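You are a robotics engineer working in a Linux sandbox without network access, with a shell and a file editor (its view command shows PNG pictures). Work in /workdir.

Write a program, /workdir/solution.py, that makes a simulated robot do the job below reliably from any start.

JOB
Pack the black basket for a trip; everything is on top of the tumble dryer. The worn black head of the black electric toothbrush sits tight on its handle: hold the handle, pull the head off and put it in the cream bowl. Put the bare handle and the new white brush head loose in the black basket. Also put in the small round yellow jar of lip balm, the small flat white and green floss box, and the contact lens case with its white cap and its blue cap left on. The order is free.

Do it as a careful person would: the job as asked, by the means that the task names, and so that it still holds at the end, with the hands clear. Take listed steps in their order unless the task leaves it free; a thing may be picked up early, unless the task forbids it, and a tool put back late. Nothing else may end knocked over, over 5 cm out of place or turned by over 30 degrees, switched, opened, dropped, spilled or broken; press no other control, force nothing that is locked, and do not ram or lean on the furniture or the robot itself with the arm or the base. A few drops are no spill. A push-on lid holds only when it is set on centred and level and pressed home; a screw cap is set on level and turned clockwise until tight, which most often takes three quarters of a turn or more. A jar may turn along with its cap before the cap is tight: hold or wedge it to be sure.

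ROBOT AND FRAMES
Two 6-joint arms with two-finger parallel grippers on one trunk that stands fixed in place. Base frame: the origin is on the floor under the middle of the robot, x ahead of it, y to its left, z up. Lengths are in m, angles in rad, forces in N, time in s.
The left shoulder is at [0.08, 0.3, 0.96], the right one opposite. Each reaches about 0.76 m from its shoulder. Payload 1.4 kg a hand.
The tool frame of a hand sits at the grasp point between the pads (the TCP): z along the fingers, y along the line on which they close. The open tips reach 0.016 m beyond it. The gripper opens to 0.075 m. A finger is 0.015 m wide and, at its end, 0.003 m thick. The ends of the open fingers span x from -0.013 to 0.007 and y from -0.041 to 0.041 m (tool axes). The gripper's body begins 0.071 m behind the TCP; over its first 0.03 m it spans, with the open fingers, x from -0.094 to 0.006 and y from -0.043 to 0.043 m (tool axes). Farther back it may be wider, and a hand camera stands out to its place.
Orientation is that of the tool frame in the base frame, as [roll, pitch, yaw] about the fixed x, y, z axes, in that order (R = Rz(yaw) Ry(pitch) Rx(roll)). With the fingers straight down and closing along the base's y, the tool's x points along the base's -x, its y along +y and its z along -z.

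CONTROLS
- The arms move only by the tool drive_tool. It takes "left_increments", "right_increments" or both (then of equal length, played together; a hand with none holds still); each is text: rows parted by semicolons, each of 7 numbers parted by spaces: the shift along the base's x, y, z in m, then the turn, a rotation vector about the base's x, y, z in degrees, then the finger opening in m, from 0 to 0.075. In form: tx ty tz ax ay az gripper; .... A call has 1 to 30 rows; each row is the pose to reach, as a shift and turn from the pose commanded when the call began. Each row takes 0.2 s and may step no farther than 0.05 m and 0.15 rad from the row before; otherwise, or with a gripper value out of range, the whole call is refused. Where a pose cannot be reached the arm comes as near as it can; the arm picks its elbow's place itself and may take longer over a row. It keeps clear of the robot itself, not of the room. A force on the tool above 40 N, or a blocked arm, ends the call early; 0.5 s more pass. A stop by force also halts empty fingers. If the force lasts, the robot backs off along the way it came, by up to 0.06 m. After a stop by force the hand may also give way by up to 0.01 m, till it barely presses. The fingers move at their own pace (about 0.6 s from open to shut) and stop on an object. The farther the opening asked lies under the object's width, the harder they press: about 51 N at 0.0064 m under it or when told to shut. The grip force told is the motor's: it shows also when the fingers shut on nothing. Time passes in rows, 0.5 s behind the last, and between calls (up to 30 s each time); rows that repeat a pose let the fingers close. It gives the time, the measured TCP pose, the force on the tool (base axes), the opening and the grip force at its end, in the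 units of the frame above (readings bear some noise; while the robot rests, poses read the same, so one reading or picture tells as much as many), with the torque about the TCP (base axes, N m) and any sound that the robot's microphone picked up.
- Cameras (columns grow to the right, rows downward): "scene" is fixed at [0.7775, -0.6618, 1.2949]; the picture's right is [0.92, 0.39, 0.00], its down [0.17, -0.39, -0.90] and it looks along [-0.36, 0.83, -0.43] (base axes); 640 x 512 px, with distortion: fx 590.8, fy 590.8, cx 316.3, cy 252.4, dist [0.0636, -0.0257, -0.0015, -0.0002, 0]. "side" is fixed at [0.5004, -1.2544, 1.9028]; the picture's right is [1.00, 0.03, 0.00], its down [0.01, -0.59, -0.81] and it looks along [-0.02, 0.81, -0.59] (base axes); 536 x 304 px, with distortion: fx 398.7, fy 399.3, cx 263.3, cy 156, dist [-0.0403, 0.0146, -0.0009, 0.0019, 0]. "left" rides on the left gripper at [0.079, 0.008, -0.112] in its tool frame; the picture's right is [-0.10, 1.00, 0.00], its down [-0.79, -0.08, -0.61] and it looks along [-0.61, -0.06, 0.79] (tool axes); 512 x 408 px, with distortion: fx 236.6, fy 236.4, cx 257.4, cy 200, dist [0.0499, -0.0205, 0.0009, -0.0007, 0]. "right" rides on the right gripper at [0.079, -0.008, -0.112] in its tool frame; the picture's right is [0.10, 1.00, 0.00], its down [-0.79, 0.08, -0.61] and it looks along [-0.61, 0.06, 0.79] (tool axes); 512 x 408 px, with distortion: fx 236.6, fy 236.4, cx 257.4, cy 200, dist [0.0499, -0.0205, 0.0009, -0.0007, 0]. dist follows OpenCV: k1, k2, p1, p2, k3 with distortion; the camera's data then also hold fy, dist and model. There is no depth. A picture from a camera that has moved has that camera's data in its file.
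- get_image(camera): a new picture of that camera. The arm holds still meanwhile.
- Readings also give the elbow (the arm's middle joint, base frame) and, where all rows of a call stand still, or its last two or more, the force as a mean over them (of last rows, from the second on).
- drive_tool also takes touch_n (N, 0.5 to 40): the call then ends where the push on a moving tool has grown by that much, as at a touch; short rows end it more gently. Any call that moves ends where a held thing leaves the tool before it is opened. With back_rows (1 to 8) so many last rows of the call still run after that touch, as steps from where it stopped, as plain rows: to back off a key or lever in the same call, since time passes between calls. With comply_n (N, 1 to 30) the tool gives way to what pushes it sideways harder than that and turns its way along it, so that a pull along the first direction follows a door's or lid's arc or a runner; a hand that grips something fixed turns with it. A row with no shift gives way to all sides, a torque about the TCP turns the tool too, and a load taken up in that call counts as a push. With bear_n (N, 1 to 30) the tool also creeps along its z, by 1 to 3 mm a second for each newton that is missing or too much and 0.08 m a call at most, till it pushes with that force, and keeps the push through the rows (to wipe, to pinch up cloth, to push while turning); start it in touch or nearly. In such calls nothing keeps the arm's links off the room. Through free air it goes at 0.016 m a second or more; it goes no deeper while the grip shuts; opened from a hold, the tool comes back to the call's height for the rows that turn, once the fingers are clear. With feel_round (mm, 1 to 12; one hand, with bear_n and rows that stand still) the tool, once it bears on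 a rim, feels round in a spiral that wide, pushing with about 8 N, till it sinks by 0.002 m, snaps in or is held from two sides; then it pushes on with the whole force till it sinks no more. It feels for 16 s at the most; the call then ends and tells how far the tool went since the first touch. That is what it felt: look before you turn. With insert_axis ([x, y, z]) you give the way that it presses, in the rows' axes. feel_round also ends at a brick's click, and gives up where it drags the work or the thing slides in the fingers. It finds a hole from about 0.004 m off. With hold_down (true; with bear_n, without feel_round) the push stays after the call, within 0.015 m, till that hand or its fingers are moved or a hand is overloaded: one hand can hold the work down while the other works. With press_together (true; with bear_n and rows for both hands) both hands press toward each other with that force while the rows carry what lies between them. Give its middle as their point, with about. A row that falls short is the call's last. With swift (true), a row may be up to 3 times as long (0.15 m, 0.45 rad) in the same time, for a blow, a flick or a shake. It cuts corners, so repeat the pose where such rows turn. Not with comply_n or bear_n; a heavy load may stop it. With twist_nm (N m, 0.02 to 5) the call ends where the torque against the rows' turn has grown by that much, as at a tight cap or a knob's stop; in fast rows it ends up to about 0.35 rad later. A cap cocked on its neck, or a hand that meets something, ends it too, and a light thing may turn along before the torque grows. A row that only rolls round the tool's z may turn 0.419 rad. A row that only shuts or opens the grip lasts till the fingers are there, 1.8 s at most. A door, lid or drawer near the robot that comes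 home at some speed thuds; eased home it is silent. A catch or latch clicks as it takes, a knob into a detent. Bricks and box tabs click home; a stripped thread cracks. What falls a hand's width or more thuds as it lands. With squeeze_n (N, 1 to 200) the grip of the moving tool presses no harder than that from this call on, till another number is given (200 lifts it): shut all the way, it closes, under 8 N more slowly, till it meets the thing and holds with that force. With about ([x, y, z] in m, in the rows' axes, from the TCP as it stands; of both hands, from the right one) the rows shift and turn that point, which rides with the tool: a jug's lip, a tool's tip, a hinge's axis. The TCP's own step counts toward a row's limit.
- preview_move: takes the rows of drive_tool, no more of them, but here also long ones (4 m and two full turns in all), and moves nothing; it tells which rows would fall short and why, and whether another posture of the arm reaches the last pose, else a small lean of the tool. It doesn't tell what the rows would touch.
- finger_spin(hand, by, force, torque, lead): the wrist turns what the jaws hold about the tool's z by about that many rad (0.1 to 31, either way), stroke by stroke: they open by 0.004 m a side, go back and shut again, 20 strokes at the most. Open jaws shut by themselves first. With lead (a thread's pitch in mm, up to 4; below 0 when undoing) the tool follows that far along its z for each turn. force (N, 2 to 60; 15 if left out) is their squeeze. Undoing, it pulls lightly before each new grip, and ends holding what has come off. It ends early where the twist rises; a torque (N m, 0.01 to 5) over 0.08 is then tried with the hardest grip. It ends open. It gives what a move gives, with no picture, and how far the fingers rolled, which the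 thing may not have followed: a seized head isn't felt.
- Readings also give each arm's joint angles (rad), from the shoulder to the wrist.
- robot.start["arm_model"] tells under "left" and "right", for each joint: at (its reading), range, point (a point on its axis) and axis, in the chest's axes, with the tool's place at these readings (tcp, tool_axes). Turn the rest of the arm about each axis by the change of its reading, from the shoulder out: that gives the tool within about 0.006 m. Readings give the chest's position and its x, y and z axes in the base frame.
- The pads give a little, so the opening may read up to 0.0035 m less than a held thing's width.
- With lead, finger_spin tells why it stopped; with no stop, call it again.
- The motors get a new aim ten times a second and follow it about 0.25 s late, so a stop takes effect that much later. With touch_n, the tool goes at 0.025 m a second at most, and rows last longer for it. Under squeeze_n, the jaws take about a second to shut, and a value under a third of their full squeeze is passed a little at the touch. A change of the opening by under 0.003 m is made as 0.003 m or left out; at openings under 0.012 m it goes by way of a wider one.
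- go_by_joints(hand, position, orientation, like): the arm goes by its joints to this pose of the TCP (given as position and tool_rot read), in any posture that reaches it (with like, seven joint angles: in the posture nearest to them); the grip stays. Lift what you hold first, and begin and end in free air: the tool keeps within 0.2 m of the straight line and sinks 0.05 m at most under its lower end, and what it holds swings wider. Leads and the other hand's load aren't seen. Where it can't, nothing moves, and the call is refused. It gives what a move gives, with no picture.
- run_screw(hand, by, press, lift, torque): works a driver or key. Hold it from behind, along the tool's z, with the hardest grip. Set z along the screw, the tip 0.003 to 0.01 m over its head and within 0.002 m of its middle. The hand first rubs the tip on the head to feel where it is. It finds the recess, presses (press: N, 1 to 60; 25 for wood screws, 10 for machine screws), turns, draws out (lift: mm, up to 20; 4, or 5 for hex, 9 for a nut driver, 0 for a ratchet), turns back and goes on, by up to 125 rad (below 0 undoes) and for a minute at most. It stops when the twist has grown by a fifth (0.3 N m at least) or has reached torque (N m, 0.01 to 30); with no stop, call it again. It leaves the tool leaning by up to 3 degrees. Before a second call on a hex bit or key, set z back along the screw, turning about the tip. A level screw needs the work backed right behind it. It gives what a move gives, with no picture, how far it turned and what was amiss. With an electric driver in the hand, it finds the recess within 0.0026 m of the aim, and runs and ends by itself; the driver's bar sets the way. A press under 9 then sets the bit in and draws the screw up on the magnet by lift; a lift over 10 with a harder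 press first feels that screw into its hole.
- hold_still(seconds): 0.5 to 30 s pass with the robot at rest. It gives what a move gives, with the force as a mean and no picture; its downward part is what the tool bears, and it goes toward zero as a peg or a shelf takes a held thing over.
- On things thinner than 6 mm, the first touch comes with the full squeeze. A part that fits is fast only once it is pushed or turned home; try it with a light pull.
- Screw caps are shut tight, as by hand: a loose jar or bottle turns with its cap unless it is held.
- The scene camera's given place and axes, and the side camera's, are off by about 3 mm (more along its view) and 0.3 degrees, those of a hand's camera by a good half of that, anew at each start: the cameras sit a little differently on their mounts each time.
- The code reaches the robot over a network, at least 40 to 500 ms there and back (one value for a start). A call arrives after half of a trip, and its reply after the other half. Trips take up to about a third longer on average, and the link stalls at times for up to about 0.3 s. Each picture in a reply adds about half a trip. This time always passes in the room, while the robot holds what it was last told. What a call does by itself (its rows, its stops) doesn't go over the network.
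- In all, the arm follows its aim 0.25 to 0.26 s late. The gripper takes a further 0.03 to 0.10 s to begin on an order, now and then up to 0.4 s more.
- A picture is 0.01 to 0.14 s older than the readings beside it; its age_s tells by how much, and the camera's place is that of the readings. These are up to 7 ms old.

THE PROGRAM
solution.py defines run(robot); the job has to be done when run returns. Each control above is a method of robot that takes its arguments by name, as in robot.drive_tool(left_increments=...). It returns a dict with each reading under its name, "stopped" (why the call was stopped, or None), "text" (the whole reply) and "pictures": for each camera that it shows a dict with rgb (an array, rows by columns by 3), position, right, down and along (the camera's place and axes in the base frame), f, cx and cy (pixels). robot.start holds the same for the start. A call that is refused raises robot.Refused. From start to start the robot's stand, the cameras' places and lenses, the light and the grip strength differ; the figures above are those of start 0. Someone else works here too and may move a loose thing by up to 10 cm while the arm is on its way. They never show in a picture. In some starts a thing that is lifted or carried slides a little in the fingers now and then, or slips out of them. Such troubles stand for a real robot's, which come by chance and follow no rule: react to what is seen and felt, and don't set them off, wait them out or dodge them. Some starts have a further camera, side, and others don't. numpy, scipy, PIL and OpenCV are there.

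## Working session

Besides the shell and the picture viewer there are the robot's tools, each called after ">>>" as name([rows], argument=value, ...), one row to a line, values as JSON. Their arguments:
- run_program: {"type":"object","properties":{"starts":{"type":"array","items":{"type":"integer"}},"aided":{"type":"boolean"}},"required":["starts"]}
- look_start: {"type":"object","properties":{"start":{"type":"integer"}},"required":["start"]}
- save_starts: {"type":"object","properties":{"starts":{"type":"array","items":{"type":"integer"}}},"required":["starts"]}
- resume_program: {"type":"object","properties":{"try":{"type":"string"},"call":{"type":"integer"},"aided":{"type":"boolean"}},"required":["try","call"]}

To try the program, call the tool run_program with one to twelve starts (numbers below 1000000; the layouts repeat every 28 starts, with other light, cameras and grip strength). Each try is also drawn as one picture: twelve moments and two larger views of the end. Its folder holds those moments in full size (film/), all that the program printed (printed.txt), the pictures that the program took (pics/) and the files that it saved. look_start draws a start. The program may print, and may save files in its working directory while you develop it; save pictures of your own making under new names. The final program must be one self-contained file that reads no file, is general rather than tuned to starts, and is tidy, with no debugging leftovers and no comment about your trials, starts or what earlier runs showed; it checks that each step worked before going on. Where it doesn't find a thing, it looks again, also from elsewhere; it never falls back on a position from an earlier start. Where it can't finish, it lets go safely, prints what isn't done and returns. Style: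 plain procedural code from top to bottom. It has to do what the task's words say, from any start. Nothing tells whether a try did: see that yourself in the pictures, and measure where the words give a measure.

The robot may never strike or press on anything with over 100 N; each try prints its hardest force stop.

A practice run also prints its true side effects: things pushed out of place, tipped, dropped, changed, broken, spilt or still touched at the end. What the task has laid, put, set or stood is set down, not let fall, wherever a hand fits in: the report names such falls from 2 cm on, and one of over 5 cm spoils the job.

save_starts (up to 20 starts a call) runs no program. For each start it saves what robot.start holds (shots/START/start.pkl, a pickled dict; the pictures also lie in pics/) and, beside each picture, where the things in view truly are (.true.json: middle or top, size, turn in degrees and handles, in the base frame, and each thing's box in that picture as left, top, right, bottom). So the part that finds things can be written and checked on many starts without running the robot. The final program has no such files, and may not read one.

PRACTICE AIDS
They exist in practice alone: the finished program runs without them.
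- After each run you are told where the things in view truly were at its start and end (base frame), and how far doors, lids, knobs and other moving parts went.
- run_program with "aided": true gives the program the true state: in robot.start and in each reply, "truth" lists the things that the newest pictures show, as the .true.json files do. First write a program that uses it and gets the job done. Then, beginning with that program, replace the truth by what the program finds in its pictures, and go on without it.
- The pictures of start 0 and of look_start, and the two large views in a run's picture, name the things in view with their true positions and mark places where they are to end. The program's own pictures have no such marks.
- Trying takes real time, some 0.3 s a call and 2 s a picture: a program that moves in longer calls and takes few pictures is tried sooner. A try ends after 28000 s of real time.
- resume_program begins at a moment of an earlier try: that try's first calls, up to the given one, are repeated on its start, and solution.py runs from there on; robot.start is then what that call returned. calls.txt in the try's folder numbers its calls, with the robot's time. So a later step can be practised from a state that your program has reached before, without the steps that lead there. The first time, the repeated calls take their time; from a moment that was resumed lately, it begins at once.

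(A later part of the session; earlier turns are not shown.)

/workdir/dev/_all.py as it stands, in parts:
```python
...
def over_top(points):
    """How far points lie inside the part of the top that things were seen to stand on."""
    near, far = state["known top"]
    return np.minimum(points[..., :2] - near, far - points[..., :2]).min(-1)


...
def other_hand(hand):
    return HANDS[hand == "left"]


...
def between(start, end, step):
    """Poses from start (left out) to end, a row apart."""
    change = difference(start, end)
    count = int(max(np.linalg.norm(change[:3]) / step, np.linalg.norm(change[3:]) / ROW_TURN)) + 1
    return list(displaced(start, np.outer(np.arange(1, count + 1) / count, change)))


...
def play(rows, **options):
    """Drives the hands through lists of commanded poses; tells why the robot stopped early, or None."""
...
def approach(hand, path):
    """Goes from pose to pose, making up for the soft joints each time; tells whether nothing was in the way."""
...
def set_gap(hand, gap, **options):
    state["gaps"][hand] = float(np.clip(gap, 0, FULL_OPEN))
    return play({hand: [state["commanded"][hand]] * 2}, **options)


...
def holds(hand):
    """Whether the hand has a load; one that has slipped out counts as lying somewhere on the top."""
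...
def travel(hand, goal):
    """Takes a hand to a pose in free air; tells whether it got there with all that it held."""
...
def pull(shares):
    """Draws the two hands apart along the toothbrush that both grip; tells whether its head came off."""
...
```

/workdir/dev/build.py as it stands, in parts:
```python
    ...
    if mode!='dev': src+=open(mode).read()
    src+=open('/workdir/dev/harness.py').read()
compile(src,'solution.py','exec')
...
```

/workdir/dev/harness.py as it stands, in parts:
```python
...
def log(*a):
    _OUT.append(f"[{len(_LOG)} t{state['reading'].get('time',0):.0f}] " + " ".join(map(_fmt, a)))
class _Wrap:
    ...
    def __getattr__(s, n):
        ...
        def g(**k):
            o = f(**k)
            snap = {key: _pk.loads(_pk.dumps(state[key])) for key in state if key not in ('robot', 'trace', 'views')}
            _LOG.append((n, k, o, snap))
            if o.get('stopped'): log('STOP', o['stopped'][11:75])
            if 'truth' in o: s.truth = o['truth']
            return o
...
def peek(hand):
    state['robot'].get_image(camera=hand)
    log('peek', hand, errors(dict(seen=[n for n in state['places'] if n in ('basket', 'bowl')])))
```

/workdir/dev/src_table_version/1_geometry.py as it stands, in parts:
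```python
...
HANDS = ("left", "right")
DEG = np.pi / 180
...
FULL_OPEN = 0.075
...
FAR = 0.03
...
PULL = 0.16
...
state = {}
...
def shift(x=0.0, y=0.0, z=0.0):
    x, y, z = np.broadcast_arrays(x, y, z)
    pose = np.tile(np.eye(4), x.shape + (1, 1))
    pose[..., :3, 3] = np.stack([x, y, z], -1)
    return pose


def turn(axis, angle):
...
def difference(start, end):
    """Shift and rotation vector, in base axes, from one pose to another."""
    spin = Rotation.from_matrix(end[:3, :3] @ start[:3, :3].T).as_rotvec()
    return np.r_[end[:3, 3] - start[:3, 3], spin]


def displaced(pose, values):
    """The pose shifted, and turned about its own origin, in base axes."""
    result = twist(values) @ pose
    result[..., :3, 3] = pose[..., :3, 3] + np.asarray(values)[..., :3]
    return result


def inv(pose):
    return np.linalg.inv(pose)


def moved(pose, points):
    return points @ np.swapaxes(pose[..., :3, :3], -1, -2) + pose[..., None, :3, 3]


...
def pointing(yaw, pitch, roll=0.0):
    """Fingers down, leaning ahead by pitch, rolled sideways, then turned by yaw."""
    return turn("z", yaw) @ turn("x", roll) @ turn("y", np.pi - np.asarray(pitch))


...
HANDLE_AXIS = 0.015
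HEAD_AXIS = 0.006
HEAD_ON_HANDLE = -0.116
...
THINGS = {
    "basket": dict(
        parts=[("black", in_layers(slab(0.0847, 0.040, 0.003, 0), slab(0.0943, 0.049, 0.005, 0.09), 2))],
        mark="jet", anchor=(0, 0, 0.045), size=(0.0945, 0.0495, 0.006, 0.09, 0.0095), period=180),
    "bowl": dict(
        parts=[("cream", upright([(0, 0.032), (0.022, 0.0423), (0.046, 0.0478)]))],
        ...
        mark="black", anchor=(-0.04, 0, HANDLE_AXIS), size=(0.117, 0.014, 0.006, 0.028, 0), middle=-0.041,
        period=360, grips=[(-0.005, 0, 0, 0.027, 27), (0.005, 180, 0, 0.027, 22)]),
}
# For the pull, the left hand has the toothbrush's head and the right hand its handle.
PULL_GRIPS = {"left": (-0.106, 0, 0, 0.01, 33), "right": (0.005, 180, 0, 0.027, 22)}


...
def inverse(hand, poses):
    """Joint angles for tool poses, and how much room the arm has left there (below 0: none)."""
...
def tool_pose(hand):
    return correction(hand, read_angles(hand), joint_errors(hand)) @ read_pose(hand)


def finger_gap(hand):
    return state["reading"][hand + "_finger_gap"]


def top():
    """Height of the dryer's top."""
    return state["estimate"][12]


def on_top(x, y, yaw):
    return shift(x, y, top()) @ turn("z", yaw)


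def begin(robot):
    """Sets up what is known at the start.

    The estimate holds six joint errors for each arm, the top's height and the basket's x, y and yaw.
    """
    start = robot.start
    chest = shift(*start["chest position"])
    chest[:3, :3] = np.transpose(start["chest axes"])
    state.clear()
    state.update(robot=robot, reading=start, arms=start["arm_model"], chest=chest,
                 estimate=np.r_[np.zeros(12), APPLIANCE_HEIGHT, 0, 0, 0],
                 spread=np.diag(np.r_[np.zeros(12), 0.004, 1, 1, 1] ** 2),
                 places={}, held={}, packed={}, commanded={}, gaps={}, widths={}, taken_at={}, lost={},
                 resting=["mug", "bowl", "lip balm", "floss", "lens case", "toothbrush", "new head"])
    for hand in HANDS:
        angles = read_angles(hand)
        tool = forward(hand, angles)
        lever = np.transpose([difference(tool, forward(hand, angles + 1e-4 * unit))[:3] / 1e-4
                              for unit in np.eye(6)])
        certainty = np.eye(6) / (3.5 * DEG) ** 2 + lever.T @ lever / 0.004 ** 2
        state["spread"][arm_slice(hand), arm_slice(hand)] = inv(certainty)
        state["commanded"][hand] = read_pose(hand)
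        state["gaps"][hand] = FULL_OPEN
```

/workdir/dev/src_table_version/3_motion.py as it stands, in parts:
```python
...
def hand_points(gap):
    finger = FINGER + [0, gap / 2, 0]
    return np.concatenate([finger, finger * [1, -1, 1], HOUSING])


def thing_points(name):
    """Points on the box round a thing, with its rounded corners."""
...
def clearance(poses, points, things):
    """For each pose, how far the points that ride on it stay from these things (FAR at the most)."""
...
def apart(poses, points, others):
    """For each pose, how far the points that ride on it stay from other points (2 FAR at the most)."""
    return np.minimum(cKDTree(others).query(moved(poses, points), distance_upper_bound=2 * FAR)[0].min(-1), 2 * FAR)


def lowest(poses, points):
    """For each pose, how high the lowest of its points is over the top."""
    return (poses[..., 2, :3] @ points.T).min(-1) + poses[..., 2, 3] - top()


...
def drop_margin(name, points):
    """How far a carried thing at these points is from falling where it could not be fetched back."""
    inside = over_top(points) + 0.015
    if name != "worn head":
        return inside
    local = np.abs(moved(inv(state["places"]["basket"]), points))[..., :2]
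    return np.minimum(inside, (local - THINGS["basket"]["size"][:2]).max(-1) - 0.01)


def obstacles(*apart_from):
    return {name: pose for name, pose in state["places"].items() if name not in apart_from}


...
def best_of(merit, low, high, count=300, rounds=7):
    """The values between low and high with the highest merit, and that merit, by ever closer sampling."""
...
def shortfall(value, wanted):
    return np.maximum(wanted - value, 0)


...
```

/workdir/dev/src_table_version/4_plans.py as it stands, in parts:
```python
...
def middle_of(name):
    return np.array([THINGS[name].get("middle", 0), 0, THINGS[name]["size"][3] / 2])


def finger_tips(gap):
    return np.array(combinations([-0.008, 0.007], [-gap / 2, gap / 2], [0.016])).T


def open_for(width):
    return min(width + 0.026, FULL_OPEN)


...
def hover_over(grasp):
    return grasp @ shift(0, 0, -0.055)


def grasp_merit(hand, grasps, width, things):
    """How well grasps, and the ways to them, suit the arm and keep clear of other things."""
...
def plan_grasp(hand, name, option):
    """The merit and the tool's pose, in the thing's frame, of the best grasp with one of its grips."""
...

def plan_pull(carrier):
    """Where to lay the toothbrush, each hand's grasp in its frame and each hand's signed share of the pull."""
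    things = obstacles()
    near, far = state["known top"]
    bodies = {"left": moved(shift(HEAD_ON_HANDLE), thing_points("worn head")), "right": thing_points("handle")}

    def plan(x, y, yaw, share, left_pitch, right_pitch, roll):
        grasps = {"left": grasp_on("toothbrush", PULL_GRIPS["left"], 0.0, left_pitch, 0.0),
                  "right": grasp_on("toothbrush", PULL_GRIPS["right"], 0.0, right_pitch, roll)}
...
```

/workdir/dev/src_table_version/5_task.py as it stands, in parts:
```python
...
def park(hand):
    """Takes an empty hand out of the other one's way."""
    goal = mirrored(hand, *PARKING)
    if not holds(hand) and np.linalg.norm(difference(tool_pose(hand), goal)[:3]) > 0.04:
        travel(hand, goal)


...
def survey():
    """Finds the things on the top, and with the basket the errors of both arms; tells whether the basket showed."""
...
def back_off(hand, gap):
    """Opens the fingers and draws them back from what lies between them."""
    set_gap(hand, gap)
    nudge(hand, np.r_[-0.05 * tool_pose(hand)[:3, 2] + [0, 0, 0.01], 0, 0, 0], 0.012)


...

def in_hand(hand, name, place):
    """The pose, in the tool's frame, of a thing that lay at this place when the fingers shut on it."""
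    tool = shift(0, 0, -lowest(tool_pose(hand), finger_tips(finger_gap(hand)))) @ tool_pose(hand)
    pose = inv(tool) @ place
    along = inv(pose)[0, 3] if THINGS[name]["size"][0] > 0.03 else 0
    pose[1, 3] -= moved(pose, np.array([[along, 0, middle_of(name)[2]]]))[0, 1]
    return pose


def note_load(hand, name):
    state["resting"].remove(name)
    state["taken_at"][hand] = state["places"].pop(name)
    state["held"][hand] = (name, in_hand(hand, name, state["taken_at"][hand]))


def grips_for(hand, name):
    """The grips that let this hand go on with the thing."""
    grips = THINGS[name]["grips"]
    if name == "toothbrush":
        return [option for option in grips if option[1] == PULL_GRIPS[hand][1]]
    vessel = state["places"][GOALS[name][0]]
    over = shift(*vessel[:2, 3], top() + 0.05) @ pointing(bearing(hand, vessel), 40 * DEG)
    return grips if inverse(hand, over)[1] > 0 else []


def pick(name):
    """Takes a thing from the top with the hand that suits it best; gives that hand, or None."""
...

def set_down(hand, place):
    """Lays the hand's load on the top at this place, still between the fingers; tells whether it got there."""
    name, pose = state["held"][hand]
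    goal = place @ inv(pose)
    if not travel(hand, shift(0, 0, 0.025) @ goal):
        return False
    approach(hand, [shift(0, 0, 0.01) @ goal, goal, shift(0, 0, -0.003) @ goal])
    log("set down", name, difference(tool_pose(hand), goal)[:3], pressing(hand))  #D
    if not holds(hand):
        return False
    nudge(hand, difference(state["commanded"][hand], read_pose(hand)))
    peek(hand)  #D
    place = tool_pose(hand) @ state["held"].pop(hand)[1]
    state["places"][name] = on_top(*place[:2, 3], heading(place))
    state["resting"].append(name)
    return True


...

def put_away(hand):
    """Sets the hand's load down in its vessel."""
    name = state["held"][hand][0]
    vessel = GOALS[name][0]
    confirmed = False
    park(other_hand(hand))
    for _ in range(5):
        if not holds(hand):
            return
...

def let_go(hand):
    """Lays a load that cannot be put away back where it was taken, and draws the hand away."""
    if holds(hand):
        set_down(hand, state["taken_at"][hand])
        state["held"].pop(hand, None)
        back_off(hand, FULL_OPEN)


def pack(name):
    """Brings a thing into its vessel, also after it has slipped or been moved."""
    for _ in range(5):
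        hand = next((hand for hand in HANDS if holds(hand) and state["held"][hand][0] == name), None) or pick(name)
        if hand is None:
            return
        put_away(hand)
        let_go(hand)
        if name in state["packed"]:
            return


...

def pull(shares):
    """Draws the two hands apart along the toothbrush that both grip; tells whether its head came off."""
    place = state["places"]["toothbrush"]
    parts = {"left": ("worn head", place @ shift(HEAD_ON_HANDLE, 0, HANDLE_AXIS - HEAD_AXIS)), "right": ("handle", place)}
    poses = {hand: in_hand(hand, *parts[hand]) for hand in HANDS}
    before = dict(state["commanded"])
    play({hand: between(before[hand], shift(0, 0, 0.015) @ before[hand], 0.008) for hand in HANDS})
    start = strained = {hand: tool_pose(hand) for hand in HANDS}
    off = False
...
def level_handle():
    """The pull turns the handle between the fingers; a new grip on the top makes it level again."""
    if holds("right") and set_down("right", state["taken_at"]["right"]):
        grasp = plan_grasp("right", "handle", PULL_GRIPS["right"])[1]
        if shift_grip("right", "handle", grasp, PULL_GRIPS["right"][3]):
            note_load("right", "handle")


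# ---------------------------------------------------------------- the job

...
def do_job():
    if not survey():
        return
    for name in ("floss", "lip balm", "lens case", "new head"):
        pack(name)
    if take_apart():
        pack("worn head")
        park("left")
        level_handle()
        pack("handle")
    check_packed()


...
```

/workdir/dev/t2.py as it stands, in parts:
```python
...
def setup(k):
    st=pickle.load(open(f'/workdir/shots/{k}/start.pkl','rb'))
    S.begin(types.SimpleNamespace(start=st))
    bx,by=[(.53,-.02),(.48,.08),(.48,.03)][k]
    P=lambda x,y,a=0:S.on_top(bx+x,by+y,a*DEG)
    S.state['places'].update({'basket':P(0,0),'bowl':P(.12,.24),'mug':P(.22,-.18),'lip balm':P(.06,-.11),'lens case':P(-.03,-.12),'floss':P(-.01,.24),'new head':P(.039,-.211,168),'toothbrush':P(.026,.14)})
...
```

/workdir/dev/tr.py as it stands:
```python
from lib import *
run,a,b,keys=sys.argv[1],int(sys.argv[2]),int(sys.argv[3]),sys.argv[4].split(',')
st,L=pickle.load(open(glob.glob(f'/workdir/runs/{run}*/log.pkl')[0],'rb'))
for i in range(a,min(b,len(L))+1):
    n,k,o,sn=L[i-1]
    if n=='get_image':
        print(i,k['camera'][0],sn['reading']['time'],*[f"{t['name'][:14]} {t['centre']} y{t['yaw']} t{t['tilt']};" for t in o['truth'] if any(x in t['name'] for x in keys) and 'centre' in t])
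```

```bash
cd /workdir && cat dev/t2.py && python - <<'E'
p='src/1_geometry.py';s=open(p).read()
s=s.replace('''period=360, grips=[(-0.005, 0, 0, 0.027, 27), (0.005, 180, 0, 0.027, 22)]),
}
# For the pull, the left hand has the toothbrush's head and the right hand its handle.
PULL_GRIPS = {"left": (-0.106, 0, 0, 0.01, 33), "right": (0.005, 180, 0, 0.027, 22)}
''','''period=360, grips=[(-0.052, 0, 0, 0.027, 32), (0.018, 180, 0, 0.027, 28)]),
}
# For the pull, the left hand has the toothbrush's head and the right hand its handle.
PULL_GRIPS = {"left": (-0.106, 0, 0, 0.01, 33), "right": (0.018, 180, 0, 0.027, 28)}
''')
open(p,'w').write(s)
p='src/3_motion.py';s=open(p).read()
s=s.replace('''    if name != "worn head":
        return inside''','''    if name not in ("worn head", "toothbrush"):
        return inside''')
open(p,'w').write(s)
p='src/4_plans.py';s=open(p).read()
s=s[:s.index('def plan_pull')]+'''def rolled(angle):
    """Turns the toothbrush's frame about its long axis."""
    return shift(0, 0, HANDLE_AXIS) @ turn("x", angle) @ shift(0, 0, -HANDLE_AXIS)


def plan_pull(carrier):
    """Where to hold the toothbrush up, each hand's grasp in its frame and each hand's signed share of the pull.

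    The two grasps lie a quarter turn or more apart round the toothbrush. That makes room for both hands on
    the handle, and its power button, which lies underneath, then faces sideways when it is set down.
    """
    things = obstacles()
    near, far = state["known top"]
    first = inv(state["held"][carrier][1])
    bodies = {"left": moved(shift(HEAD_ON_HANDLE), thing_points("worn head")), "right": thing_points("handle")}

    def plan(x, y, height, yaw, roll, offset, share):
        grasps = {hand: rolled(offset * (hand != carrier)) @ shift(along, 0, HANDLE_AXIS) @ pointing(way * DEG, pitch * DEG)
                  for hand, (along, way, _, _, pitch) in PULL_GRIPS.items()}
        return shift(0, 0, height) @ on_top(x, y, yaw) @ rolled(roll), grasps, {"left": -share, "right": 1 - share}

    def merit(*values):
        places, grasps, shares = plan(*values)
        strokes = {hand: np.array([places @ shift(part * PULL * shares[hand]) for part in (0, 0.5, 1)]) for hand in HANDS}
        poses = {hand: np.array([*strokes[hand] @ grasps[hand],
                                 places @ (first if hand == carrier else hover_over(grasps[hand]))]) for hand in HANDS}
        cost = 0.1 * values[2] - 0.02 * np.minimum(np.abs(values[5]), 2) + shortfall(np.abs(values[5]), 1.6)
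        for hand in HANDS:
            inside = drop_margin("toothbrush", moved(strokes[hand], bodies[hand]).mean(-2))
            room = inverse(hand, poses[hand])[1].min(0)
            cost += 0.3 * shortfall(inside, 0.04).mean(0) + 0.1 * shortfall(room, 0.25) + shortfall(room, 0.05)
        hopeful = cost < np.percentile(cost, 25)
        for hand in HANDS:
            for path, points in ((poses[hand], hand_points(0.05)), (strokes[hand], bodies[hand])):
                free = np.minimum(clearance(path[:, hopeful], points, things), lowest(path[:, hopeful], points) - 0.015)
                cost[hopeful] += 3 * shortfall(free.min(0), FAR)
        return np.where(hopeful, -cost, -1 - cost)

    values, value = best_of(merit, np.r_[near, 0.04, np.array([-150, -130, -130]) * DEG, 0],
                            np.r_[far, 0.2, np.array([0, 130, 130]) * DEG, 1], 1500, 12)
    log("pull plan", value, values[:3], (values[3:6] / DEG).round(), values[6])  #D
    return plan(*values)
'''
open(p,'w').write(s)
E
cat > dev/t3.py <<'E'
from t2 import *
for k in range(3):
    setup(k);P=S.state['places']
    pts=np.concatenate([S.moved(p,S.thing_points(n))[:,:2] for n,p in P.items()]);near,far=S.state['known top']=pts.min(0),pts.max(0)
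    for n in ('floss','lip balm','lens case','new head'):P.pop(n)
    m,g=S.plan_grasp('left','toothbrush',S.THINGS['toothbrush']['grips'][0]);G=P.pop('toothbrush')@g
    print(k,'grasp %.3f'%m,'yaw %.0f pitch %.0f roll %.0f'%(np.arctan2(-G[0,1],G[1,1])/DEG,np.arctan2(-G[2,0],-G[2,2])/DEG,np.arcsin(G[2,1])/DEG),S.state['known top'])
    S.state['held']['left']=('toothbrush',S.inv(g));S.state['reading']=dict(S.state['reading'],left_finger_gap=.01,right_finger_gap=.026)
    t0=time.time();pl,gr,sh=S.plan_pull('left');print('%.1fs'%(time.time()-t0),[S.inverse(h,pl@gr[h]) for h in S.HANDS],'carrier',S.inverse('left',pl@g),'apart',S.apart(gr['right'][None],S.hand_points(.06),S.moved(g,S.hand_points(.027))),S.apart(gr['right'][None],S.hand_points(.027),S.moved(g,S.hand_points(.05))))
    print([(pl@gr[h])[:3,2] for h in S.HANDS])
E
cd dev; python t3.py
```

```text
from lib import *
np.set_printoptions(suppress=True,linewidth=160,precision=3)
S.log=lambda *a:print(*[np.round(x,3) if isinstance(x,(float,np.ndarray)) else x for x in a])
DEG=S.DEG
def setup(k):
    st=pickle.load(open(f'/workdir/shots/{k}/start.pkl','rb'))
    S.begin(types.SimpleNamespace(start=st))
    bx,by=[(.53,-.02),(.48,.08),(.48,.03)][k]
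    P=lambda x,y,a=0:S.on_top(bx+x,by+y,a*DEG)
    S.state['places'].update({'basket':P(0,0),'bowl':P(.12,.24),'mug':P(.22,-.18),'lip balm':P(.06,-.11),'lens case':P(-.03,-.12),'floss':P(-.01,.24),'new head':P(.039,-.211,168),'toothbrush':P(.026,.14)})
def report(h,v,way):
    n,g=S.state['held'][h];P=S.state['places'][v]@way
    rest=way[-1]@g;c=S.moved(rest,S.middle_of(n)[None])[0]
    print('   rest',c,'yaw %.0f tilt %.0f'%(S.heading(rest)/DEG,np.arccos(rest[2,2])/DEG),'room',S.inverse(h,P)[1][[0,-1]],'free',S.clearance(P,S.hand_points(S.release_gap(h)),S.obstacles()).min().round(4),S.clearance(P,S.load_points(h),S.obstacles()).min().round(4))
    return S.shift(c[0],c[1],S.FLOOR)@S.turn('z',S.heading(rest))@S.shift(-S.middle_of(n)[0])
if __name__=='__main__':
  for k in range(3):
    setup(k)
    for n,h in (('floss','left'),('lip balm','right'),('lens case','right'),('new head','right')):
        t0=time.time();m,g,w=max([(*S.plan_grasp(h,n,o),o[3]) for o in S.THINGS[n]["grips"]],key=lambda p:p[0]);t1=time.time()
        G=S.state['places'].pop(n)@g
        print(k,n,'grasp %.3f'%m,'yaw %.0f pitch %.0f roll %.0f'%(np.arctan2(-G[0,1],G[1,1])/DEG,np.arctan2(-G[2,0],-G[2,2])/DEG,np.arcsin(G[2,1])/DEG),w,S.inverse(h,G)[1].round(2),'%.1fs'%(t1-t0))
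        S.state['held'][h]=(n,S.inv(g));S.state['reading']=dict(S.state['reading'],**{h+'_finger_gap':w-.001})
        m,way=S.plan_placing(h,'basket');S.state['packed'][n]=report(h,'basket',way);del S.state['held'][h]
        print('   %.1fs'%(time.time()-t1))
0 grasp -0.008 yaw -0 pitch 32 roll -0 (array([ 0.398, -0.246]), array([0.786, 0.268]))
pull plan 0.023 [0.532 0.156 0.156] [-35. -26. 115.] 0.202
1.5s [(array([-0.014,  0.346,  1.344,  1.155,  0.909, -0.381]), np.float64(0.3206662433185519)), (array([ 0.593,  0.817,  1.468, -0.69 ,  0.71 , -1.581]), np.float64(0.41875898654659266))] carrier (array([ 0.057,  0.547,  1.042,  1.221,  0.936, -0.306]), np.float64(0.25520106983245877)) apart [0.028] [0.028]
[array([ 0.239, -0.611, -0.754]), array([ 0.117,  0.993, -0.016])]
1 grasp -0.008 yaw -0 pitch 32 roll -0 (array([ 0.348, -0.146]), array([0.736, 0.368]))
pull plan 0.02 [ 0.44  -0.011  0.135] [-45. -41. 127.] 0.027
1.5s [(array([ 0.343,  0.243,  1.664,  0.843,  0.755, -0.044]), np.float64(0.6329190832628677)), (array([ 0.406,  0.289,  2.4  , -1.022,  0.697, -1.611]), np.float64(0.38805811090102266))] carrier (array([0.395, 0.434, 1.4  , 0.887, 0.775, 0.009]), np.float64(0.5889233845604256)) apart [0.031] [0.03]
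[array([ 0.001, -0.774, -0.633]), array([ 0.285,  0.957, -0.061])]
2 grasp -0.008 yaw -0 pitch 32 roll -0 (array([ 0.348, -0.196]), array([0.736, 0.318]))
pull plan 0.025 [0.501 0.175 0.15 ] [-34. -33. 115.] 0.077
1.5s [(array([-0.105,  0.29 ,  1.472,  1.207,  0.798, -0.457]), np.float64(0.2688669161076776)), (array([ 0.658,  0.732,  1.506, -0.487,  0.771, -1.634]), np.float64(0.36576734050683274))] carrier (array([-0.021,  0.457,  1.234,  1.218,  0.82 , -0.356]), np.float64(0.25837900327353897)) apart [0.028] [0.028]
[array([ 0.195, -0.682, -0.705]), array([ 0.103,  0.987, -0.125])]
```

```bash
cd /workdir && python - <<'E'
p='src/1_geometry.py';s=open(p).read()
s=s.replace("(-0.052, 0, 0, 0.027, 32), (0.018, 180, 0, 0.027, 28)","(-0.045, 0, 0, 0.027, 32), (0.014, 180, 0, 0.027, 28)").replace('"right": (0.018, 180, 0, 0.027, 28)','"right": (0.014, 180, 0, 0.027, 28)')
open(p,'w').write(s)
p='src/4_plans.py';s=open(p).read()
s=s.replace('''        grasps = {hand: rolled(offset * (hand != carrier)) @ shift(along, 0, HANDLE_AXIS) @ pointing(way * DEG, pitch * DEG)
''','''        turns = {"left": -offset, "right": offset, carrier: 0 * offset}
        grasps = {hand: rolled(turns[hand]) @ shift(along, 0, HANDLE_AXIS) @ pointing(way * DEG, pitch * DEG)
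''')
s=s.replace("cost = 0.1 * values[2] - 0.02 * np.minimum(np.abs(values[5]), 2) + shortfall(np.abs(values[5]), 1.6)","cost = 0.2 * values[2] - 0.03 * values[5]")
s=s.replace("np.array([-150, -130, -130]) * DEG","np.array([-150, -130, 100]) * DEG").replace("np.array([0, 130, 130]) * DEG","np.array([0, 130, 120]) * DEG")
open(p,'w').write(s)
E
cd dev; python t3.py
```

```text
0 grasp -0.008 yaw -0 pitch 32 roll -0 (array([ 0.398, -0.246]), array([0.786, 0.268]))
pull plan 0.03 [0.528 0.133 0.155] [-35. -30. 120.] 0.035
1.5s [(array([ 0.02 ,  0.361,  1.349,  1.142,  0.857, -0.325]), np.float64(0.33358712121836415)), (array([ 0.568,  0.761,  1.584, -0.759,  0.693, -1.577]), np.float64(0.4223865304827193))] carrier (array([ 0.095,  0.595,  0.995,  1.22 ,  0.884, -0.243]), np.float64(0.2556724721246891)) apart [0.019] [0.019]
[array([ 0.202, -0.659, -0.725]), array([ 0.124,  0.992, -0.009])]
1 grasp -0.008 yaw -0 pitch 32 roll -0 (array([ 0.348, -0.146]), array([0.736, 0.368]))
pull plan 0.028 [0.487 0.201 0.155] [-32. -29. 118.] 0.038
1.4s [(array([-0.156,  0.198,  1.548,  1.201,  0.848, -0.493]), np.float64(0.27439038707530355)), (array([ 0.713,  0.804,  1.502, -0.718,  0.786, -1.577]), np.float64(0.422957047639333))] carrier (array([-0.055,  0.378,  1.307,  1.194,  0.877, -0.374]), np.float64(0.2822924135048424)) apart [0.018] [0.018]
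[array([ 0.246, -0.631, -0.736]), array([ 0.073,  0.997, -0.012])]
2 grasp -0.008 yaw -0 pitch 32 roll -0 (array([ 0.348, -0.196]), array([0.736, 0.318]))
pull plan 0.032 [0.499 0.173 0.152] [-33. -33. 119.] 0.081
1.5s [(array([-0.098,  0.267,  1.494,  1.188,  0.801, -0.428]), np.float64(0.2879665676678987)), (array([ 0.661,  0.746,  1.555, -0.64 ,  0.756, -1.603]), np.float64(0.39606017381907016))] carrier (array([-0.006,  0.459,  1.225,  1.199,  0.826, -0.318]), np.float64(0.2771985181699255)) apart [0.018] [0.018]
[array([ 0.204, -0.68 , -0.705]), array([ 0.093,  0.994, -0.062])]
```

```bash
cd /workdir && python - <<'E'
p='src/5_task.py';s=open(p).read()
a=s.index('def set_down');b=s.index('def put_away')
s=s[:a]+s[b:]
a=s.index('def in_hand');b=s.index('def grips_for')
s=s[:a]+'''def note_load(hand, name):
    """Works out how a thing just gripped lies in the hand, whose finger tips are on the top."""
    tool = shift(0, 0, -lowest(tool_pose(hand), finger_tips(finger_gap(hand)))) @ tool_pose(hand)
    pose = inv(tool) @ state["places"].pop(name)
    along = inv(pose)[0, 3] if THINGS[name]["size"][0] > 0.03 else 0
    pose[1, 3] -= moved(pose, np.array([[along, 0, middle_of(name)[2]]]))[0, 1]
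    state["resting"].remove(name)
    state["held"][hand] = (name, pose)


'''+s[b:]
a=s.index('def let_go');b=s.index('def pack(')
s=s[:a]+'''def let_go(hand):
    """Lays a load that cannot be put away on a free part of the top, and draws the hand away."""
    if not holds(hand):
        return
    name, pose = state["held"][hand]
    goal = plan_rest(hand) @ inv(pose)
    if travel(hand, shift(0, 0, 0.025) @ goal):
        approach(hand, [shift(0, 0, 0.01) @ goal, goal])
    if holds(hand):
        state["resting"].append(name)
        state["lost"][name] = tool_pose(hand) @ state["held"].pop(hand)[1]
        back_off(hand, FULL_OPEN)


'''+s[b:]
a=s.index('def pull(');b=s.index('# ---------------------------------------------------------------- the job')
s=s[:a]+'''def load_pose(hand):
    return tool_pose(hand) @ state["held"][hand][1]


def join(hand, grasp):
    """Grips the toothbrush that the other hand holds up; tells whether both hands now have it."""
    other, width = other_hand(hand), PULL_GRIPS[hand][3]
    goal = load_pose(other) @ grasp
    approach(hand, [goal @ shift(0, 0, back) for back in (-0.025, -0.008, 0, 0)])
    log("joined", hand, difference(tool_pose(hand), goal))  #D
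    peek(hand)  #D
    set_gap(hand, 0, squeeze_n=200)
    state["widths"][hand] = finger_gap(hand)
    log("gap", finger_gap(hand))  #D
    if holds(other) and abs(finger_gap(hand) - width) < 0.005:
        state["held"][hand] = ("toothbrush", inv(tool_pose(hand)) @ load_pose(other))
        return True
    set_gap(hand, open_for(width))
    approach(hand, [hover_over(goal)])
    return False


def between_fingers(name, pose):
    """The pose, in the tool's frame, of a long round thing that the fingers have centred and lined up."""
    x, _, z = moved(pose, middle_of(name)[None])[0]
    lean = np.arctan2(-pose[2, 0], pose[0, 0])
    return shift(x, 0, z) @ turn("y", lean) @ turn("x", np.pi * (pose[0, 0] > 0)) @ shift(*-middle_of(name))


def pull(shares):
    """Draws the two hands apart along the toothbrush that both grip; tells whether its head came off.

    The soft arms bend under the pull, so each step also steers the hands back onto their line.
    """
    start, before = {hand: tool_pose(hand) for hand in HANDS}, dict(state["commanded"])
    axis = load_pose("right")[:3, 0]
    for _ in range(14):
        rows = {}
        for hand, pose in state["commanded"].items():
            change = difference(tool_pose(hand), start[hand])
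            change[:3] += axis * (0.018 * shares[hand] - axis @ change[:3])
            rows[hand] = between(pose, displaced(pose, change), 0.005)
        play(rows)
        left, right = (difference(start[hand], tool_pose(hand))[:3] @ axis for hand in HANDS)
        log("pull", *[(inv(load_pose("right"))[:3, :3] @ difference(start[hand], tool_pose(hand)).reshape(2, 3).T).T.ravel().round(3) for hand in HANDS], *[finger_gap(hand) for hand in HANDS], "pop" in state["reading"]["text"])  #D
        gripping = all(finger_gap(hand) > 0.6 * state["widths"][hand] for hand in HANDS)
        off = off or "pop" in state["reading"]["text"] or (gripping and right - left > 0.06)
        if not gripping or (off and right - left > 0.04):
            break
    if not off:
        play({hand: between(state["commanded"][hand], before[hand], 0.01) for hand in HANDS})
        return False
    head = state["held"]["left"][1] @ shift(HEAD_ON_HANDLE, 0, HANDLE_AXIS - HEAD_AXIS)
    state["held"] = {"left": ("worn head", between_fingers("worn head", head)),
                     "right": ("handle", between_fingers("handle", state["held"]["right"][1]))}
    return True


def take_apart():
    """Holds the toothbrush's handle in the right hand and pulls its head off with the left; tells if it is off."""
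    for _ in range(4):
        carrier = next((hand for hand in HANDS if holds(hand)), None) or pick("toothbrush")
        if carrier is None:
            return False
        place, grasps, shares = plan_pull(carrier)
        if not travel(carrier, place @ inv(state["held"][carrier][1])):
            continue
        helper = other_hand(carrier)
        state["gaps"][helper] = 0.06
        if not travel(helper, hover_over(load_pose(carrier) @ grasps[helper])):
            continue
        peek(helper)  #D
        if not join(helper, grasps[helper]):
            continue
        if carrier == "left":
            del state["held"]["left"]
            set_gap("left", 0.05)
            if not join("left", grasps["left"]):
                continue
        if pull(shares):
            return True
        del state["held"]["left"]
        back_off("left", open_for(PULL_GRIPS["left"][3]))
    return False


'''+s[b:]
s=s.replace('''    axis = load_pose("right")[:3, 0]
''','''    axis = load_pose("right")[:3, 0]
    off = False
''')
s=s.replace('''        park("left")
        level_handle()
''','')
open(p,'w').write(s)
p='src/1_geometry.py';s=open(p).read()
s=s.replace(" taken_at={},","");open(p,'w').write(s)
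p='src/4_plans.py';s=open(p).read()
s=s.replace('''def rolled(angle)''','''def plan_rest(hand):
    """A free place on the top where the hand can lay its load down."""
    name, pose = state["held"][hand]

    def merit(x, y, yaw):
        places = on_top(x, y, yaw)
        return (grasp_merit(hand, places @ inv(pose), finger_gap(hand), obstacles())
                - shortfall(clearance(places, thing_points(name), obstacles()), FAR)
                - shortfall(over_top(places[:, :3, 3]), 0.06))

    near, far = state["known top"]
    return on_top(*best_of(merit, np.r_[near, -np.pi], np.r_[far, np.pi])[0])


def rolled(angle)''')
open(p,'w').write(s)
p='dev/harness.py';s=open(p).read()
s=s.replace('''            if 'truth' in o''','''            if 'heard' in o['text']: log('HEARD', [l for l in o['text'].splitlines() if 'heard' in l][0])
            if 'out of reach' in o['text'] or 'fell short' in o['text']: log('SHORT', [l for l in o['text'].splitlines() if 'out of reach' in l or 'fell short' in l][0][:120])
            if 'truth' in o''')
open(p,'w').write(s)
E
python dev/build.py
cat > dev/only_brush.py <<'E'


def do_job():
    survey()
    if take_apart():
        peek("right")
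        pack("worn head")
        pack("handle")
E
python dev/build.py dev/only_brush.py
```

```text
1534 lines
1542 lines
```

>>> run_program(starts=[19,21], aided=true)

```text
start 19: the program ran to its end; ended at 140 s after 84 calls; force stops 0; side effects: none; picture: runs/013_start19/film.png
truly, at the start (base frame, m): electric toothbrush middle [0.506, 0.22, 0.866], turned -90.0 degrees; black brush basket top [0.48, 0.08, 0.853], turned 0.0 degrees; lip balm jar middle [0.54, -0.03, 0.863], turned -90.0 degrees; sealed floss box middle [0.47, 0.32, 0.858], turned -90.0 degrees; contact lens case middle [0.45, -0.04, 0.856], turned 0.0 degrees; new brush head middle [0.519, -0.131, 0.856], turned 0.0 degrees; worn brush head middle [0.389, 0.22, 0.865], turned -90.0 degrees; tumble dryer water tank middle [0.378, 0.308, 0.768], slid to 0.0 (shut 0.0, open 0.2); lather bowl middle [0.6, 0.32, 0.873], turned -90.0 degrees; tumble dryer start button middle [0.304, -0.135, 0.76], slid to -0.0 (shut 0.0, open 0.002); tumble dryer program dial middle [0.296, 0.125, 0.776], turned to 0.0 degrees (shut 0.0, open 315.0); black brush basket middle [0.48, 0.08, 0.895], turned 0.0 degrees; washing machine start button middle [0.324, 0.495, 0.76], slid to -0.0 (shut 0.0, open 0.002); white lens case cap middle [0.434, -0.04, 0.86], turned 0.0 degrees; blue lens case cap middle [0.466, -0.04, 0.86], turned 0.0 degrees; tumble dryer power button middle [0.304, -0.03, 0.76], slid to -0.0 (shut 0.0, open 0.002)
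truly, at the end (base frame, m): electric toothbrush middle [0.474, 0.082, 0.868], turned -91.0 degrees; lip balm jar middle [0.54, -0.03, 0.863], turned -90.0 degrees; sealed floss box middle [0.47, 0.32, 0.858], turned -90.0 degrees; contact lens case middle [0.45, -0.04, 0.856], turned 0.0 degrees; new brush head middle [0.519, -0.131, 0.856], turned 0.0 degrees; tumble dryer water tank middle [0.378, 0.308, 0.768], slid to 0.0 (shut 0.0, open 0.2); washing machine start button middle [0.324, 0.495, 0.76], slid to -0.0 (shut 0.0, open 0.002); worn brush head middle [0.596, 0.327, 0.883], turned 12.0 degrees; lather bowl middle [0.602, 0.318, 0.873], turned -88.0 degrees; tumble dryer program dial middle [0.296, 0.125, 0.776], turned to 0.0 degrees (shut 0.0, open 315.0); black brush basket middle [0.48, 0.08, 0.895], turned 0.0 degrees; tumble dryer start button middle [0.304, -0.135, 0.76], slid to -0.0 (shut 0.0, open 0.002); white lens case cap middle [0.434, -0.04, 0.86], turned 0.0 degrees; blue hand towel middle [0.581, 0.585, 0.858], its own corners [[0.428, 0.484, 0.855], [0.728, 0.484, 0.854], [0.729, 0.492, 0.863], [0.431, 0.493, 0.864]], 58% lying open; blue lens case cap middle [0.466, -0.04, 0.86], turned 0.0 degrees; tumble dryer power button middle [0.304, -0.03, 0.76], slid to -0.0 (shut 0.0, open 0.002)
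truly, parts that move: tumble dryer water tank slides from 0 (shut) to 200 (open) mm: 0 at the start, 0 to 0 on the way, 0 at the end; tumble dryer start button slides from 0 (shut) to 2 (open) mm: -0 at the start, -0 to -0 on the way, -0 at the end; tumble dryer program dial turns from 0 (shut) to 315 (open) degrees: 0 at the start, 0 to 0 on the way, 0 at the end; washing machine start button slides from 0 (shut) to 2 (open) mm: -0 at the start, -0 to -0 on the way, -0 at the end; tumble dryer power button slides from 0 (shut) to 2 (open) mm: -0 at the start, -0 to -0 on the way, -0 at the end; toothbrush power button slides from 0 (shut) to 3 (open) mm: -0 at the start, -0 to -0 on the way, -0 at the end
Not done: the floss is not known to be in the basket.
Not done: the lip balm is not known to be in the basket.
Not done: the lens case is not known to be in the basket.
Not done: the new head is not known to be in the basket.

start 21: the program ran to its end; ended at 134 s after 86 calls; force stops 0; side effects: none; picture: runs/013_start21/film.png
truly, at the start (base frame, m): electric toothbrush middle [0.556, 0.12, 0.866], turned -90.0 degrees; black brush basket top [0.53, -0.02, 0.853], turned 0.0 degrees; lip balm jar middle [0.59, -0.13, 0.863], turned -90.0 degrees; sealed floss box middle [0.52, 0.22, 0.858], turned -90.0 degrees; contact lens case middle [0.5, -0.14, 0.856], turned 0.0 degrees; new brush head middle [0.569, -0.231, 0.856], turned 0.0 degrees; tumble dryer start button middle [0.354, -0.235, 0.76], slid to -0.0 (shut 0.0, open 0.002); tumble dryer water tank middle [0.428, 0.208, 0.768], slid to 0.0 (shut 0.0, open 0.2); washing machine start button middle [0.374, 0.395, 0.76], slid to -0.0 (shut 0.0, open 0.002); worn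 brush head middle [0.439, 0.12, 0.865], turned -90.0 degrees; white lens case cap middle [0.484, -0.14, 0.86], turned 0.0 degrees; blue lens case cap middle [0.516, -0.14, 0.86], turned 0.0 degrees; tumble dryer power button middle [0.354, -0.13, 0.76], slid to -0.0 (shut 0.0, open 0.002); washing machine power button middle [0.374, 0.5, 0.76], slid to -0.0 (shut 0.0, open 0.002); lather bowl middle [0.65, 0.22, 0.873], turned -90.0 degrees; blue hand towel middle [0.631, 0.485, 0.858], its own corners [[0.478, 0.384, 0.855], [0.778, 0.384, 0.854], [0.779, 0.392, 0.863], [0.481, 0.393, 0.864]], 58% lying open
truly, at the end (base frame, m): electric toothbrush middle [0.539, -0.046, 0.868], turned 79.0 degrees; black brush basket top [0.546, -0.055, 0.853], turned -9.0 degrees; lip balm jar middle [0.59, -0.13, 0.863], turned -90.0 degrees; sealed floss box middle [0.52, 0.22, 0.858], turned -90.0 degrees; contact lens case middle [0.5, -0.14, 0.856], turned 0.0 degrees; new brush head middle [0.569, -0.231, 0.856], turned 0.0 degrees; tumble dryer start button middle [0.354, -0.235, 0.76], slid to -0.0 (shut 0.0, open 0.002); white lens case cap middle [0.484, -0.14, 0.86], turned 0.0 degrees; blue lens case cap middle [0.516, -0.14, 0.86], turned 0.0 degrees; tumble dryer power button middle [0.354, -0.13, 0.76], slid to -0.0 (shut 0.0, open 0.002); blue hand towel middle [0.631, 0.485, 0.858], its own corners [[0.478, 0.384, 0.855], [0.778, 0.384, 0.854], [0.779, 0.392, 0.863], [0.481, 0.393, 0.864]], 58% lying open; worn brush head middle [0.652, 0.22, 0.881], turned -146.0 degrees; lather bowl middle [0.649, 0.219, 0.873], turned -90.0 degrees; black brush basket middle [0.546, -0.055, 0.895], turned -9.0 degrees
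truly, parts that move: tumble dryer start button slides from 0 (shut) to 2 (open) mm: -0 at the start, -0 to -0 on the way, -0 at the end; tumble dryer water tank slides from 0 (shut) to 200 (open) mm: 0 at the start, 0 to 0 on the way, 0 at the end; washing machine start button slides from 0 (shut) to 2 (open) mm: -0 at the start, -0 to -0 on the way, -0 at the end; tumble dryer power button slides from 0 (shut) to 2 (open) mm: -0 at the start, -0 to -0 on the way, -0 at the end; washing machine power button slides from 0 (shut) to 2 (open) mm: -0 at the start, -0 to -0 on the way, -0 at the end; tumble dryer program dial turns from 0 (shut) to 315 (open) degrees: 0 at the start, 0 to 0 on the way, 0 at the end; toothbrush power button slides from 0 (shut) to 3 (open) mm: -0 at the start, -0 to -0 on the way, -0 at the end
Not done: the floss is not known to be in the basket.
Not done: the lip balm is not known to be in the basket.
Not done: the lens case is not known to be in the basket.
Not done: the new head is not known to be in the basket.
```

```bash
cd /workdir && for s in 19 21; do awk '/pick toothbrush/{f=1} f' runs/013_start$s/log.txt | cut -c1-230; done; cd dev; python tr.py 013_start21 15 90 "black brush" | cut -c1-150
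```

```text
[15 t26] pick toothbrush -0.0081
[15 t26] grasp toothbrush left <0.467,0.214,0.866|-1,32,-0>
[15 t26] travel left 12 margin 0.0030 top 1.019
[17 t29] look left  |baske 2,-1,0 |mug 3,-3 |bowl -5,-3 |floss -3,-2,6 |tooth 1,0,0
[20 t33] down True -0.0002 miss [0.0005,0.,0.0001] [-6.6, 1.8, 0.6] press 0.0030
[22 t34] peek left  |baske 2,-1,0 |bowl -5,-3
[23 t36] gap 0.0273 59.5
[23 t36] pull plan 0.0279 [0.446,-0.0148,0.1349] [-45.,-33.,120.] 0.0861
[23 t36] travel left 19 margin -0.0055 top 1.002
[24 t44] travel right 26 margin 0.0051 top 1.017
[27 t54] peek right  |baske 2,-1,0 |bowl ||held tooth 4,5,5 y-1 t32/87 foot0.965
[30 t57] joined right [0.0007,-0.0001,-0.0003,0.0005,0.0071,-0.0021]
[31 t57] peek right  |baske 2,-1,0 |bowl ||held tooth 4,5,5 y-1 t32/87 foot0.965
[32 t58] gap 0.0267
[37 t64] joined left [-0.0008,-0.0002,-0.0017,0.0022,0.0063,-0.0024]
[38 t64] peek left  |baske 2,-1,0 |bowl ||held tooth 4,5,6 y-1 t33/87 foot0.963
[39 t66] gap 0.0099
[40 t68] pull [0.003,-0.,0.001,0.003,-0.012,-0.005] [0.006,-0.,0.001,0.002,-0.012,0.021] 0.0099 0.0264 False
[41 t69] pull [0.007,0.,0.001,0.009,-0.022,-0.011] [0.012,-0.001,0.001,0.012,-0.023,0.035] 0.0099 0.0264 False
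[42 t70] pull [0.011,0.001,0.001,0.009,-0.026,-0.017] [0.018,-0.001,0.001,0.008,-0.023,0.031] 0.0099 0.0264 False
[43 t72] pull [0.016,0.,0.002,0.006,-0.025,-0.021] [0.025,-0.002,0.002,0.007,-0.025,0.029] 0.0099 0.0264 False
[44 t73] pull [0.022,-0.,0.003,0.009,-0.025,-0.014] [0.031,-0.002,0.003,0.007,-0.027,0.033] 0.0099 0.0264 False
[45 t75] pull [0.026,0.001,0.001,0.012,-0.028,-0.015] [0.037,-0.001,0.001,0.008,-0.026,0.033] 0.0099 0.0264 False
[46 t75] HEARD heard: pop
[46 t76] pull [0.003,-0.002,-0.009,-0.061,0.089,0.063] [0.111,0.016,-0.,-0.026,0.115,-0.166] 0.0099 0.0264 True
[47 t76] peek right  |baske 2,-1,0 |bowl ||held worn  9,4,6 y-6 t36/78 foot0.965 ||held handl 3,4,2 y3 t84/88 foot0.951
[47 t76] plan worn head left merit -0.0770 [0.0089,0.0054,0.0098] [-96.,6.,15.,6.] 0.0079
[47 t76] travel left 18 margin 0.0033 top 0.9877
[49 t82] look left  |floss -2,9,1 ||held worn  -2,7,5 y13 t33/65 foot0.91 ||held handl 4,3,0 y2 t83/87 foot0.947
[49 t82] NOVESSEL
[49 t82] travel left 18 margin 0.0054 top 0.9949
[51 t87] look left  |baske 1,0,0 |bowl -2,5 |floss -2,4,0 ||held worn  -1,7,7 y2 t20/70 foot0.967 ||held handl 4,3,0 y2 t83/87 foot0.947
[51 t87] plan worn head left merit -0.0793 [0.0085,0.0039,0.0115] [-105.,8.,15.,6.] 0.0036
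[51 t87] travel left 19 margin 0.0036 top 0.9918
[53 t93] look left  |floss -4,8,1 ||held worn  -3,8,8 y15 t33/66 foot0.899 ||held handl 4,3,0 y2 t83/87 foot0.947
[59 t100] placed True <0.010,-0.005,0.039|-103,7,15> miss [-0.0021,-0.0005,-0.0059] [-8.5, -1.1, 2.7] 0.0196
[60 t100] peek left  |baske 1,0,0 |bowl -4,7 ||held worn  -2,8,6 y14 t30/64 foot0.861 ||held handl 4,3,0 y2 t83/88 foot0.947
[66 t106] peek left  |baske 1,0,0 |bowl -4,7 ||held handl 4,3,0 y2 t83/88 foot0.947
[66 t106] travel left 19 margin 0.0100 top 1.02
[67 t111] plan handle right merit -0.0549 [-0.0015,0.0008,0.0059] [-43.,31.,3.,13.] 0.0055
[67 t111] travel right 24 margin 0.0034 top 0.9998
[70 t120] look right  |baske -0,-0,-0 |mug 9,-7 |bowl 4,4 |lip b -1,-1 |lens  9,16,-73 |new h 13,0,-25 ||held handl 4,2,-8 y-177 t15/87 foot0.969
[75 t127] placed True <-0.016,0.001,0.025|-1,30,3> miss [0.0005,0.0002,0.0013] [-6.0, -5.6, -2.5] -0.0027
[76 t127] peek right  |baske -0,-0,-0 |bowl 4,4 ||held handl 2,-1,-10 y163 t4/99 foot0.853
[83 t134] peek right  |baske -0,-0,-0 |bowl 4,4
[83 t134] travel right 22 margin 0.0081 top 1.02
[84 t140] packed ['worn head', 'handle']
cpu 14
[15 t27] pick toothbrush -0.0081
[15 t27] grasp toothbrush left <0.510,0.115,0.868|-1,32,-0>
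[15 t27] travel left 16 margin 0.0030 top 1.017
[17 t31] look left  |baske 5,3,0 |mug 13,-3 |bowl 1,4 |floss -1,3,5 |tooth 2,4,0
[20 t35] down True -0.0007 miss [0.0017,-0.0007,0.0006] [-7.4, 4.2, 0.8] press 0.0068
[22 t36] peek left  |baske 5,3,0 |bowl 1,4
[23 t37] gap 0.0273 51
[23 t37] pull plan 0.0285 [0.5185,0.1726,0.1535] [-36.,-26.,114.] 0.0153
[23 t37] travel left 11 margin 0.0030 top 1.02
[24 t42] travel right 27 margin 0.0030 top 1.022
[27 t52] peek right  |baske 5,3,0 |bowl 1,4 ||held tooth 1,8,2 y-2 t26/87 foot0.981
[30 t55] joined right [0.0005,-0.0009,-0.,0.0043,-0.0003,0.0001]
[31 t55] peek right  |baske 5,3,0 |bowl 1,4 ||held tooth 1,8,1 y-2 t26/87 foot0.981
[32 t57] gap 0.0267
[37 t63] joined left [-0.0003,0.0002,-0.0011,0.0027,-0.0009,-0.0024]
[38 t63] peek left  |baske 5,3,0 |bowl 1,4 ||held tooth 1,8,2 y-2 t29/86 foot0.97
[39 t65] gap 0.0105
[40 t66] pull [0.002,0.001,0.001,0.006,-0.008,-0.002] [0.005,0.001,0.001,0.007,-0.007,0.009] 0.0105 0.0267 False
[41 t68] pull [0.004,0.001,0.,0.012,-0.011,-0.006] [0.01,0.,0.002,0.003,-0.021,0.035] 0.0105 0.0265 False
[42 t69] pull [0.007,0.,0.,0.011,-0.018,-0.008] [0.014,-0.,0.003,0.006,-0.022,0.033] 0.0105 0.0265 False
[43 t71] pull [0.012,0.001,0.001,0.01,-0.013,-0.014] [0.021,0.,0.002,0.004,-0.017,0.028] 0.0103 0.0265 False
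[44 t72] pull [0.017,-0.,0.001,0.006,-0.017,-0.017] [0.027,-0.001,0.003,0.008,-0.018,0.027] 0.0103 0.0265 False
[45 t74] pull [0.023,0.001,0.001,0.008,-0.024,-0.014] [0.033,0.,0.004,0.015,-0.023,0.028] 0.0103 0.0265 False
[46 t75] pull [0.027,0.,0.001,0.007,-0.024,-0.013] [0.039,0.,0.003,0.009,-0.02,0.028] 0.0105 0.0265 False
[47 t77] pull [0.034,0.001,0.001,0.008,-0.023,-0.012] [0.047,0.001,0.004,0.01,-0.019,0.029] 0.0105 0.0265 False
[48 t78] pull [0.041,0.001,0.,0.008,-0.023,-0.012] [0.055,0.,0.003,0.005,-0.019,0.025] 0.0105 0.0265 False
[49 t78] HEARD heard: pop
[49 t80] pull [0.006,-0.011,-0.011,-0.134,0.116,0.084] [0.18,0.033,0.005,-0.053,0.168,-0.244] 0.0105 0.0265 True
[50 t80] peek right  |baske -12,35,10 |bowl 1,4 ||held worn  2,10,2 y-9 t35/75 foot0.978 ||held handl 7,13,12 y0 t84/86 foot0.944
[50 t80] plan worn head left merit -0.0871 [0.0005,0.0013,0.0245] [32.,45.,-16.,0.] 0.0036
[50 t80] travel left 14 margin 0.0030 top 0.9990
[52 t85] look left  |bowl -0,8 ||held worn  -1,8,3 y3 t20/100 foot0.915 ||held handl 7,14,13 y0 t84/86 foot0.944
[58 t91] placed True <0.009,0.006,0.047|25,45,-16> miss [-0.0006,0.0001,-0.0008] [0.1, -0.4, 1.6] 0.0116
[59 t91] peek left  |baske -12,35,10 |bowl -0,8 ||held worn  -0,10,3 y3 t20/100 foot0.874 ||held handl 7,13,12 y0 t84/86 foot0.944
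[65 t96] peek left  |baske -12,34,10 |bowl 1,9 ||held handl 7,13,13 y0 t84/86 foot0.944
[65 t96] travel left 18 margin 0.0093 top 1.02
[66 t101] plan handle right merit -0.0533 [-0.0024,-0.0047,0.002] [-34.,24.,-3.,22.] 0.0001
[66 t101] travel right 25 margin 0.0030 top 1.011
[69 t111] look right  |baske 4,-10,-178 |mug 12,-7 |bowl 19,11 |new h 22,-10,-14 ||held handl 22,-6,-2 y-165 t13/80 foot0.942
[69 t111] plan handle right merit -0.0525 [-0.0021,-0.0053,0.0113] [-33.,28.,5.,6.] 0.0202
[69 t111] travel right 5 margin 0.0026 top 0.9758
[71 t115] look right  |baske 8,-6,-179 |mug 17,-5 |lip b 12,-5 |lens  11,-6,2 |new h 14,-3,-10 ||held handl 23,-5,-7 y-174 t8/87 foot0.954
[77 t122] placed True <0.011,-0.004,0.035|-179,28,5> miss [-0.0002,0.0014,-0.0064] [-8.4, -4.6, 2.6] 0.0137
[78 t122] peek right  |baske 8,-6,-179 |bowl 19,11 ||held handl 22,-3,-10 y150 t5/109 foot0.854
[85 t129] peek right  |baske 9,-4,-180 |bowl 19,11
[85 t129] travel right 18 margin 0.0081 top 1.02
[86 t134] packed ['worn head', 'handle']
cpu 12
17 l 30.8 black brush ba [0.53, -0.02, 0.895] y0.0 t0;
22 l 35.6 black brush ba [0.53, -0.02, 0.895] y0.0 t0;
27 r 51.9 black brush ba [0.53, -0.02, 0.895] y0.0 t0;
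31 r 55.4 black brush ba [0.53, -0.02, 0.895] y0.0 t0;
38 l 63.0 black brush ba [0.53, -0.02, 0.895] y0.0 t0;
50 r 79.6 black brush ba [0.547, -0.052, 0.895] y-10.0 t1;
52 l 85.0 black brush ba [0.547, -0.052, 0.896] y-10.0 t1;
59 l 91.0 black brush ba [0.547, -0.052, 0.896] y-10.0 t1;
65 l 96.5 black brush ba [0.547, -0.051, 0.896] y-10.0 t1;
69 r 110.9 black brush ba [0.547, -0.053, 0.895] y-10.0 t0;
71 r 114.7 black brush ba [0.547, -0.053, 0.895] y-10.0 t0;
78 r 121.9 black brush ba [0.547, -0.053, 0.895] y-10.0 t0;
85 r 129.3 black brush ba [0.546, -0.055, 0.895] y-9.0 t0;
```

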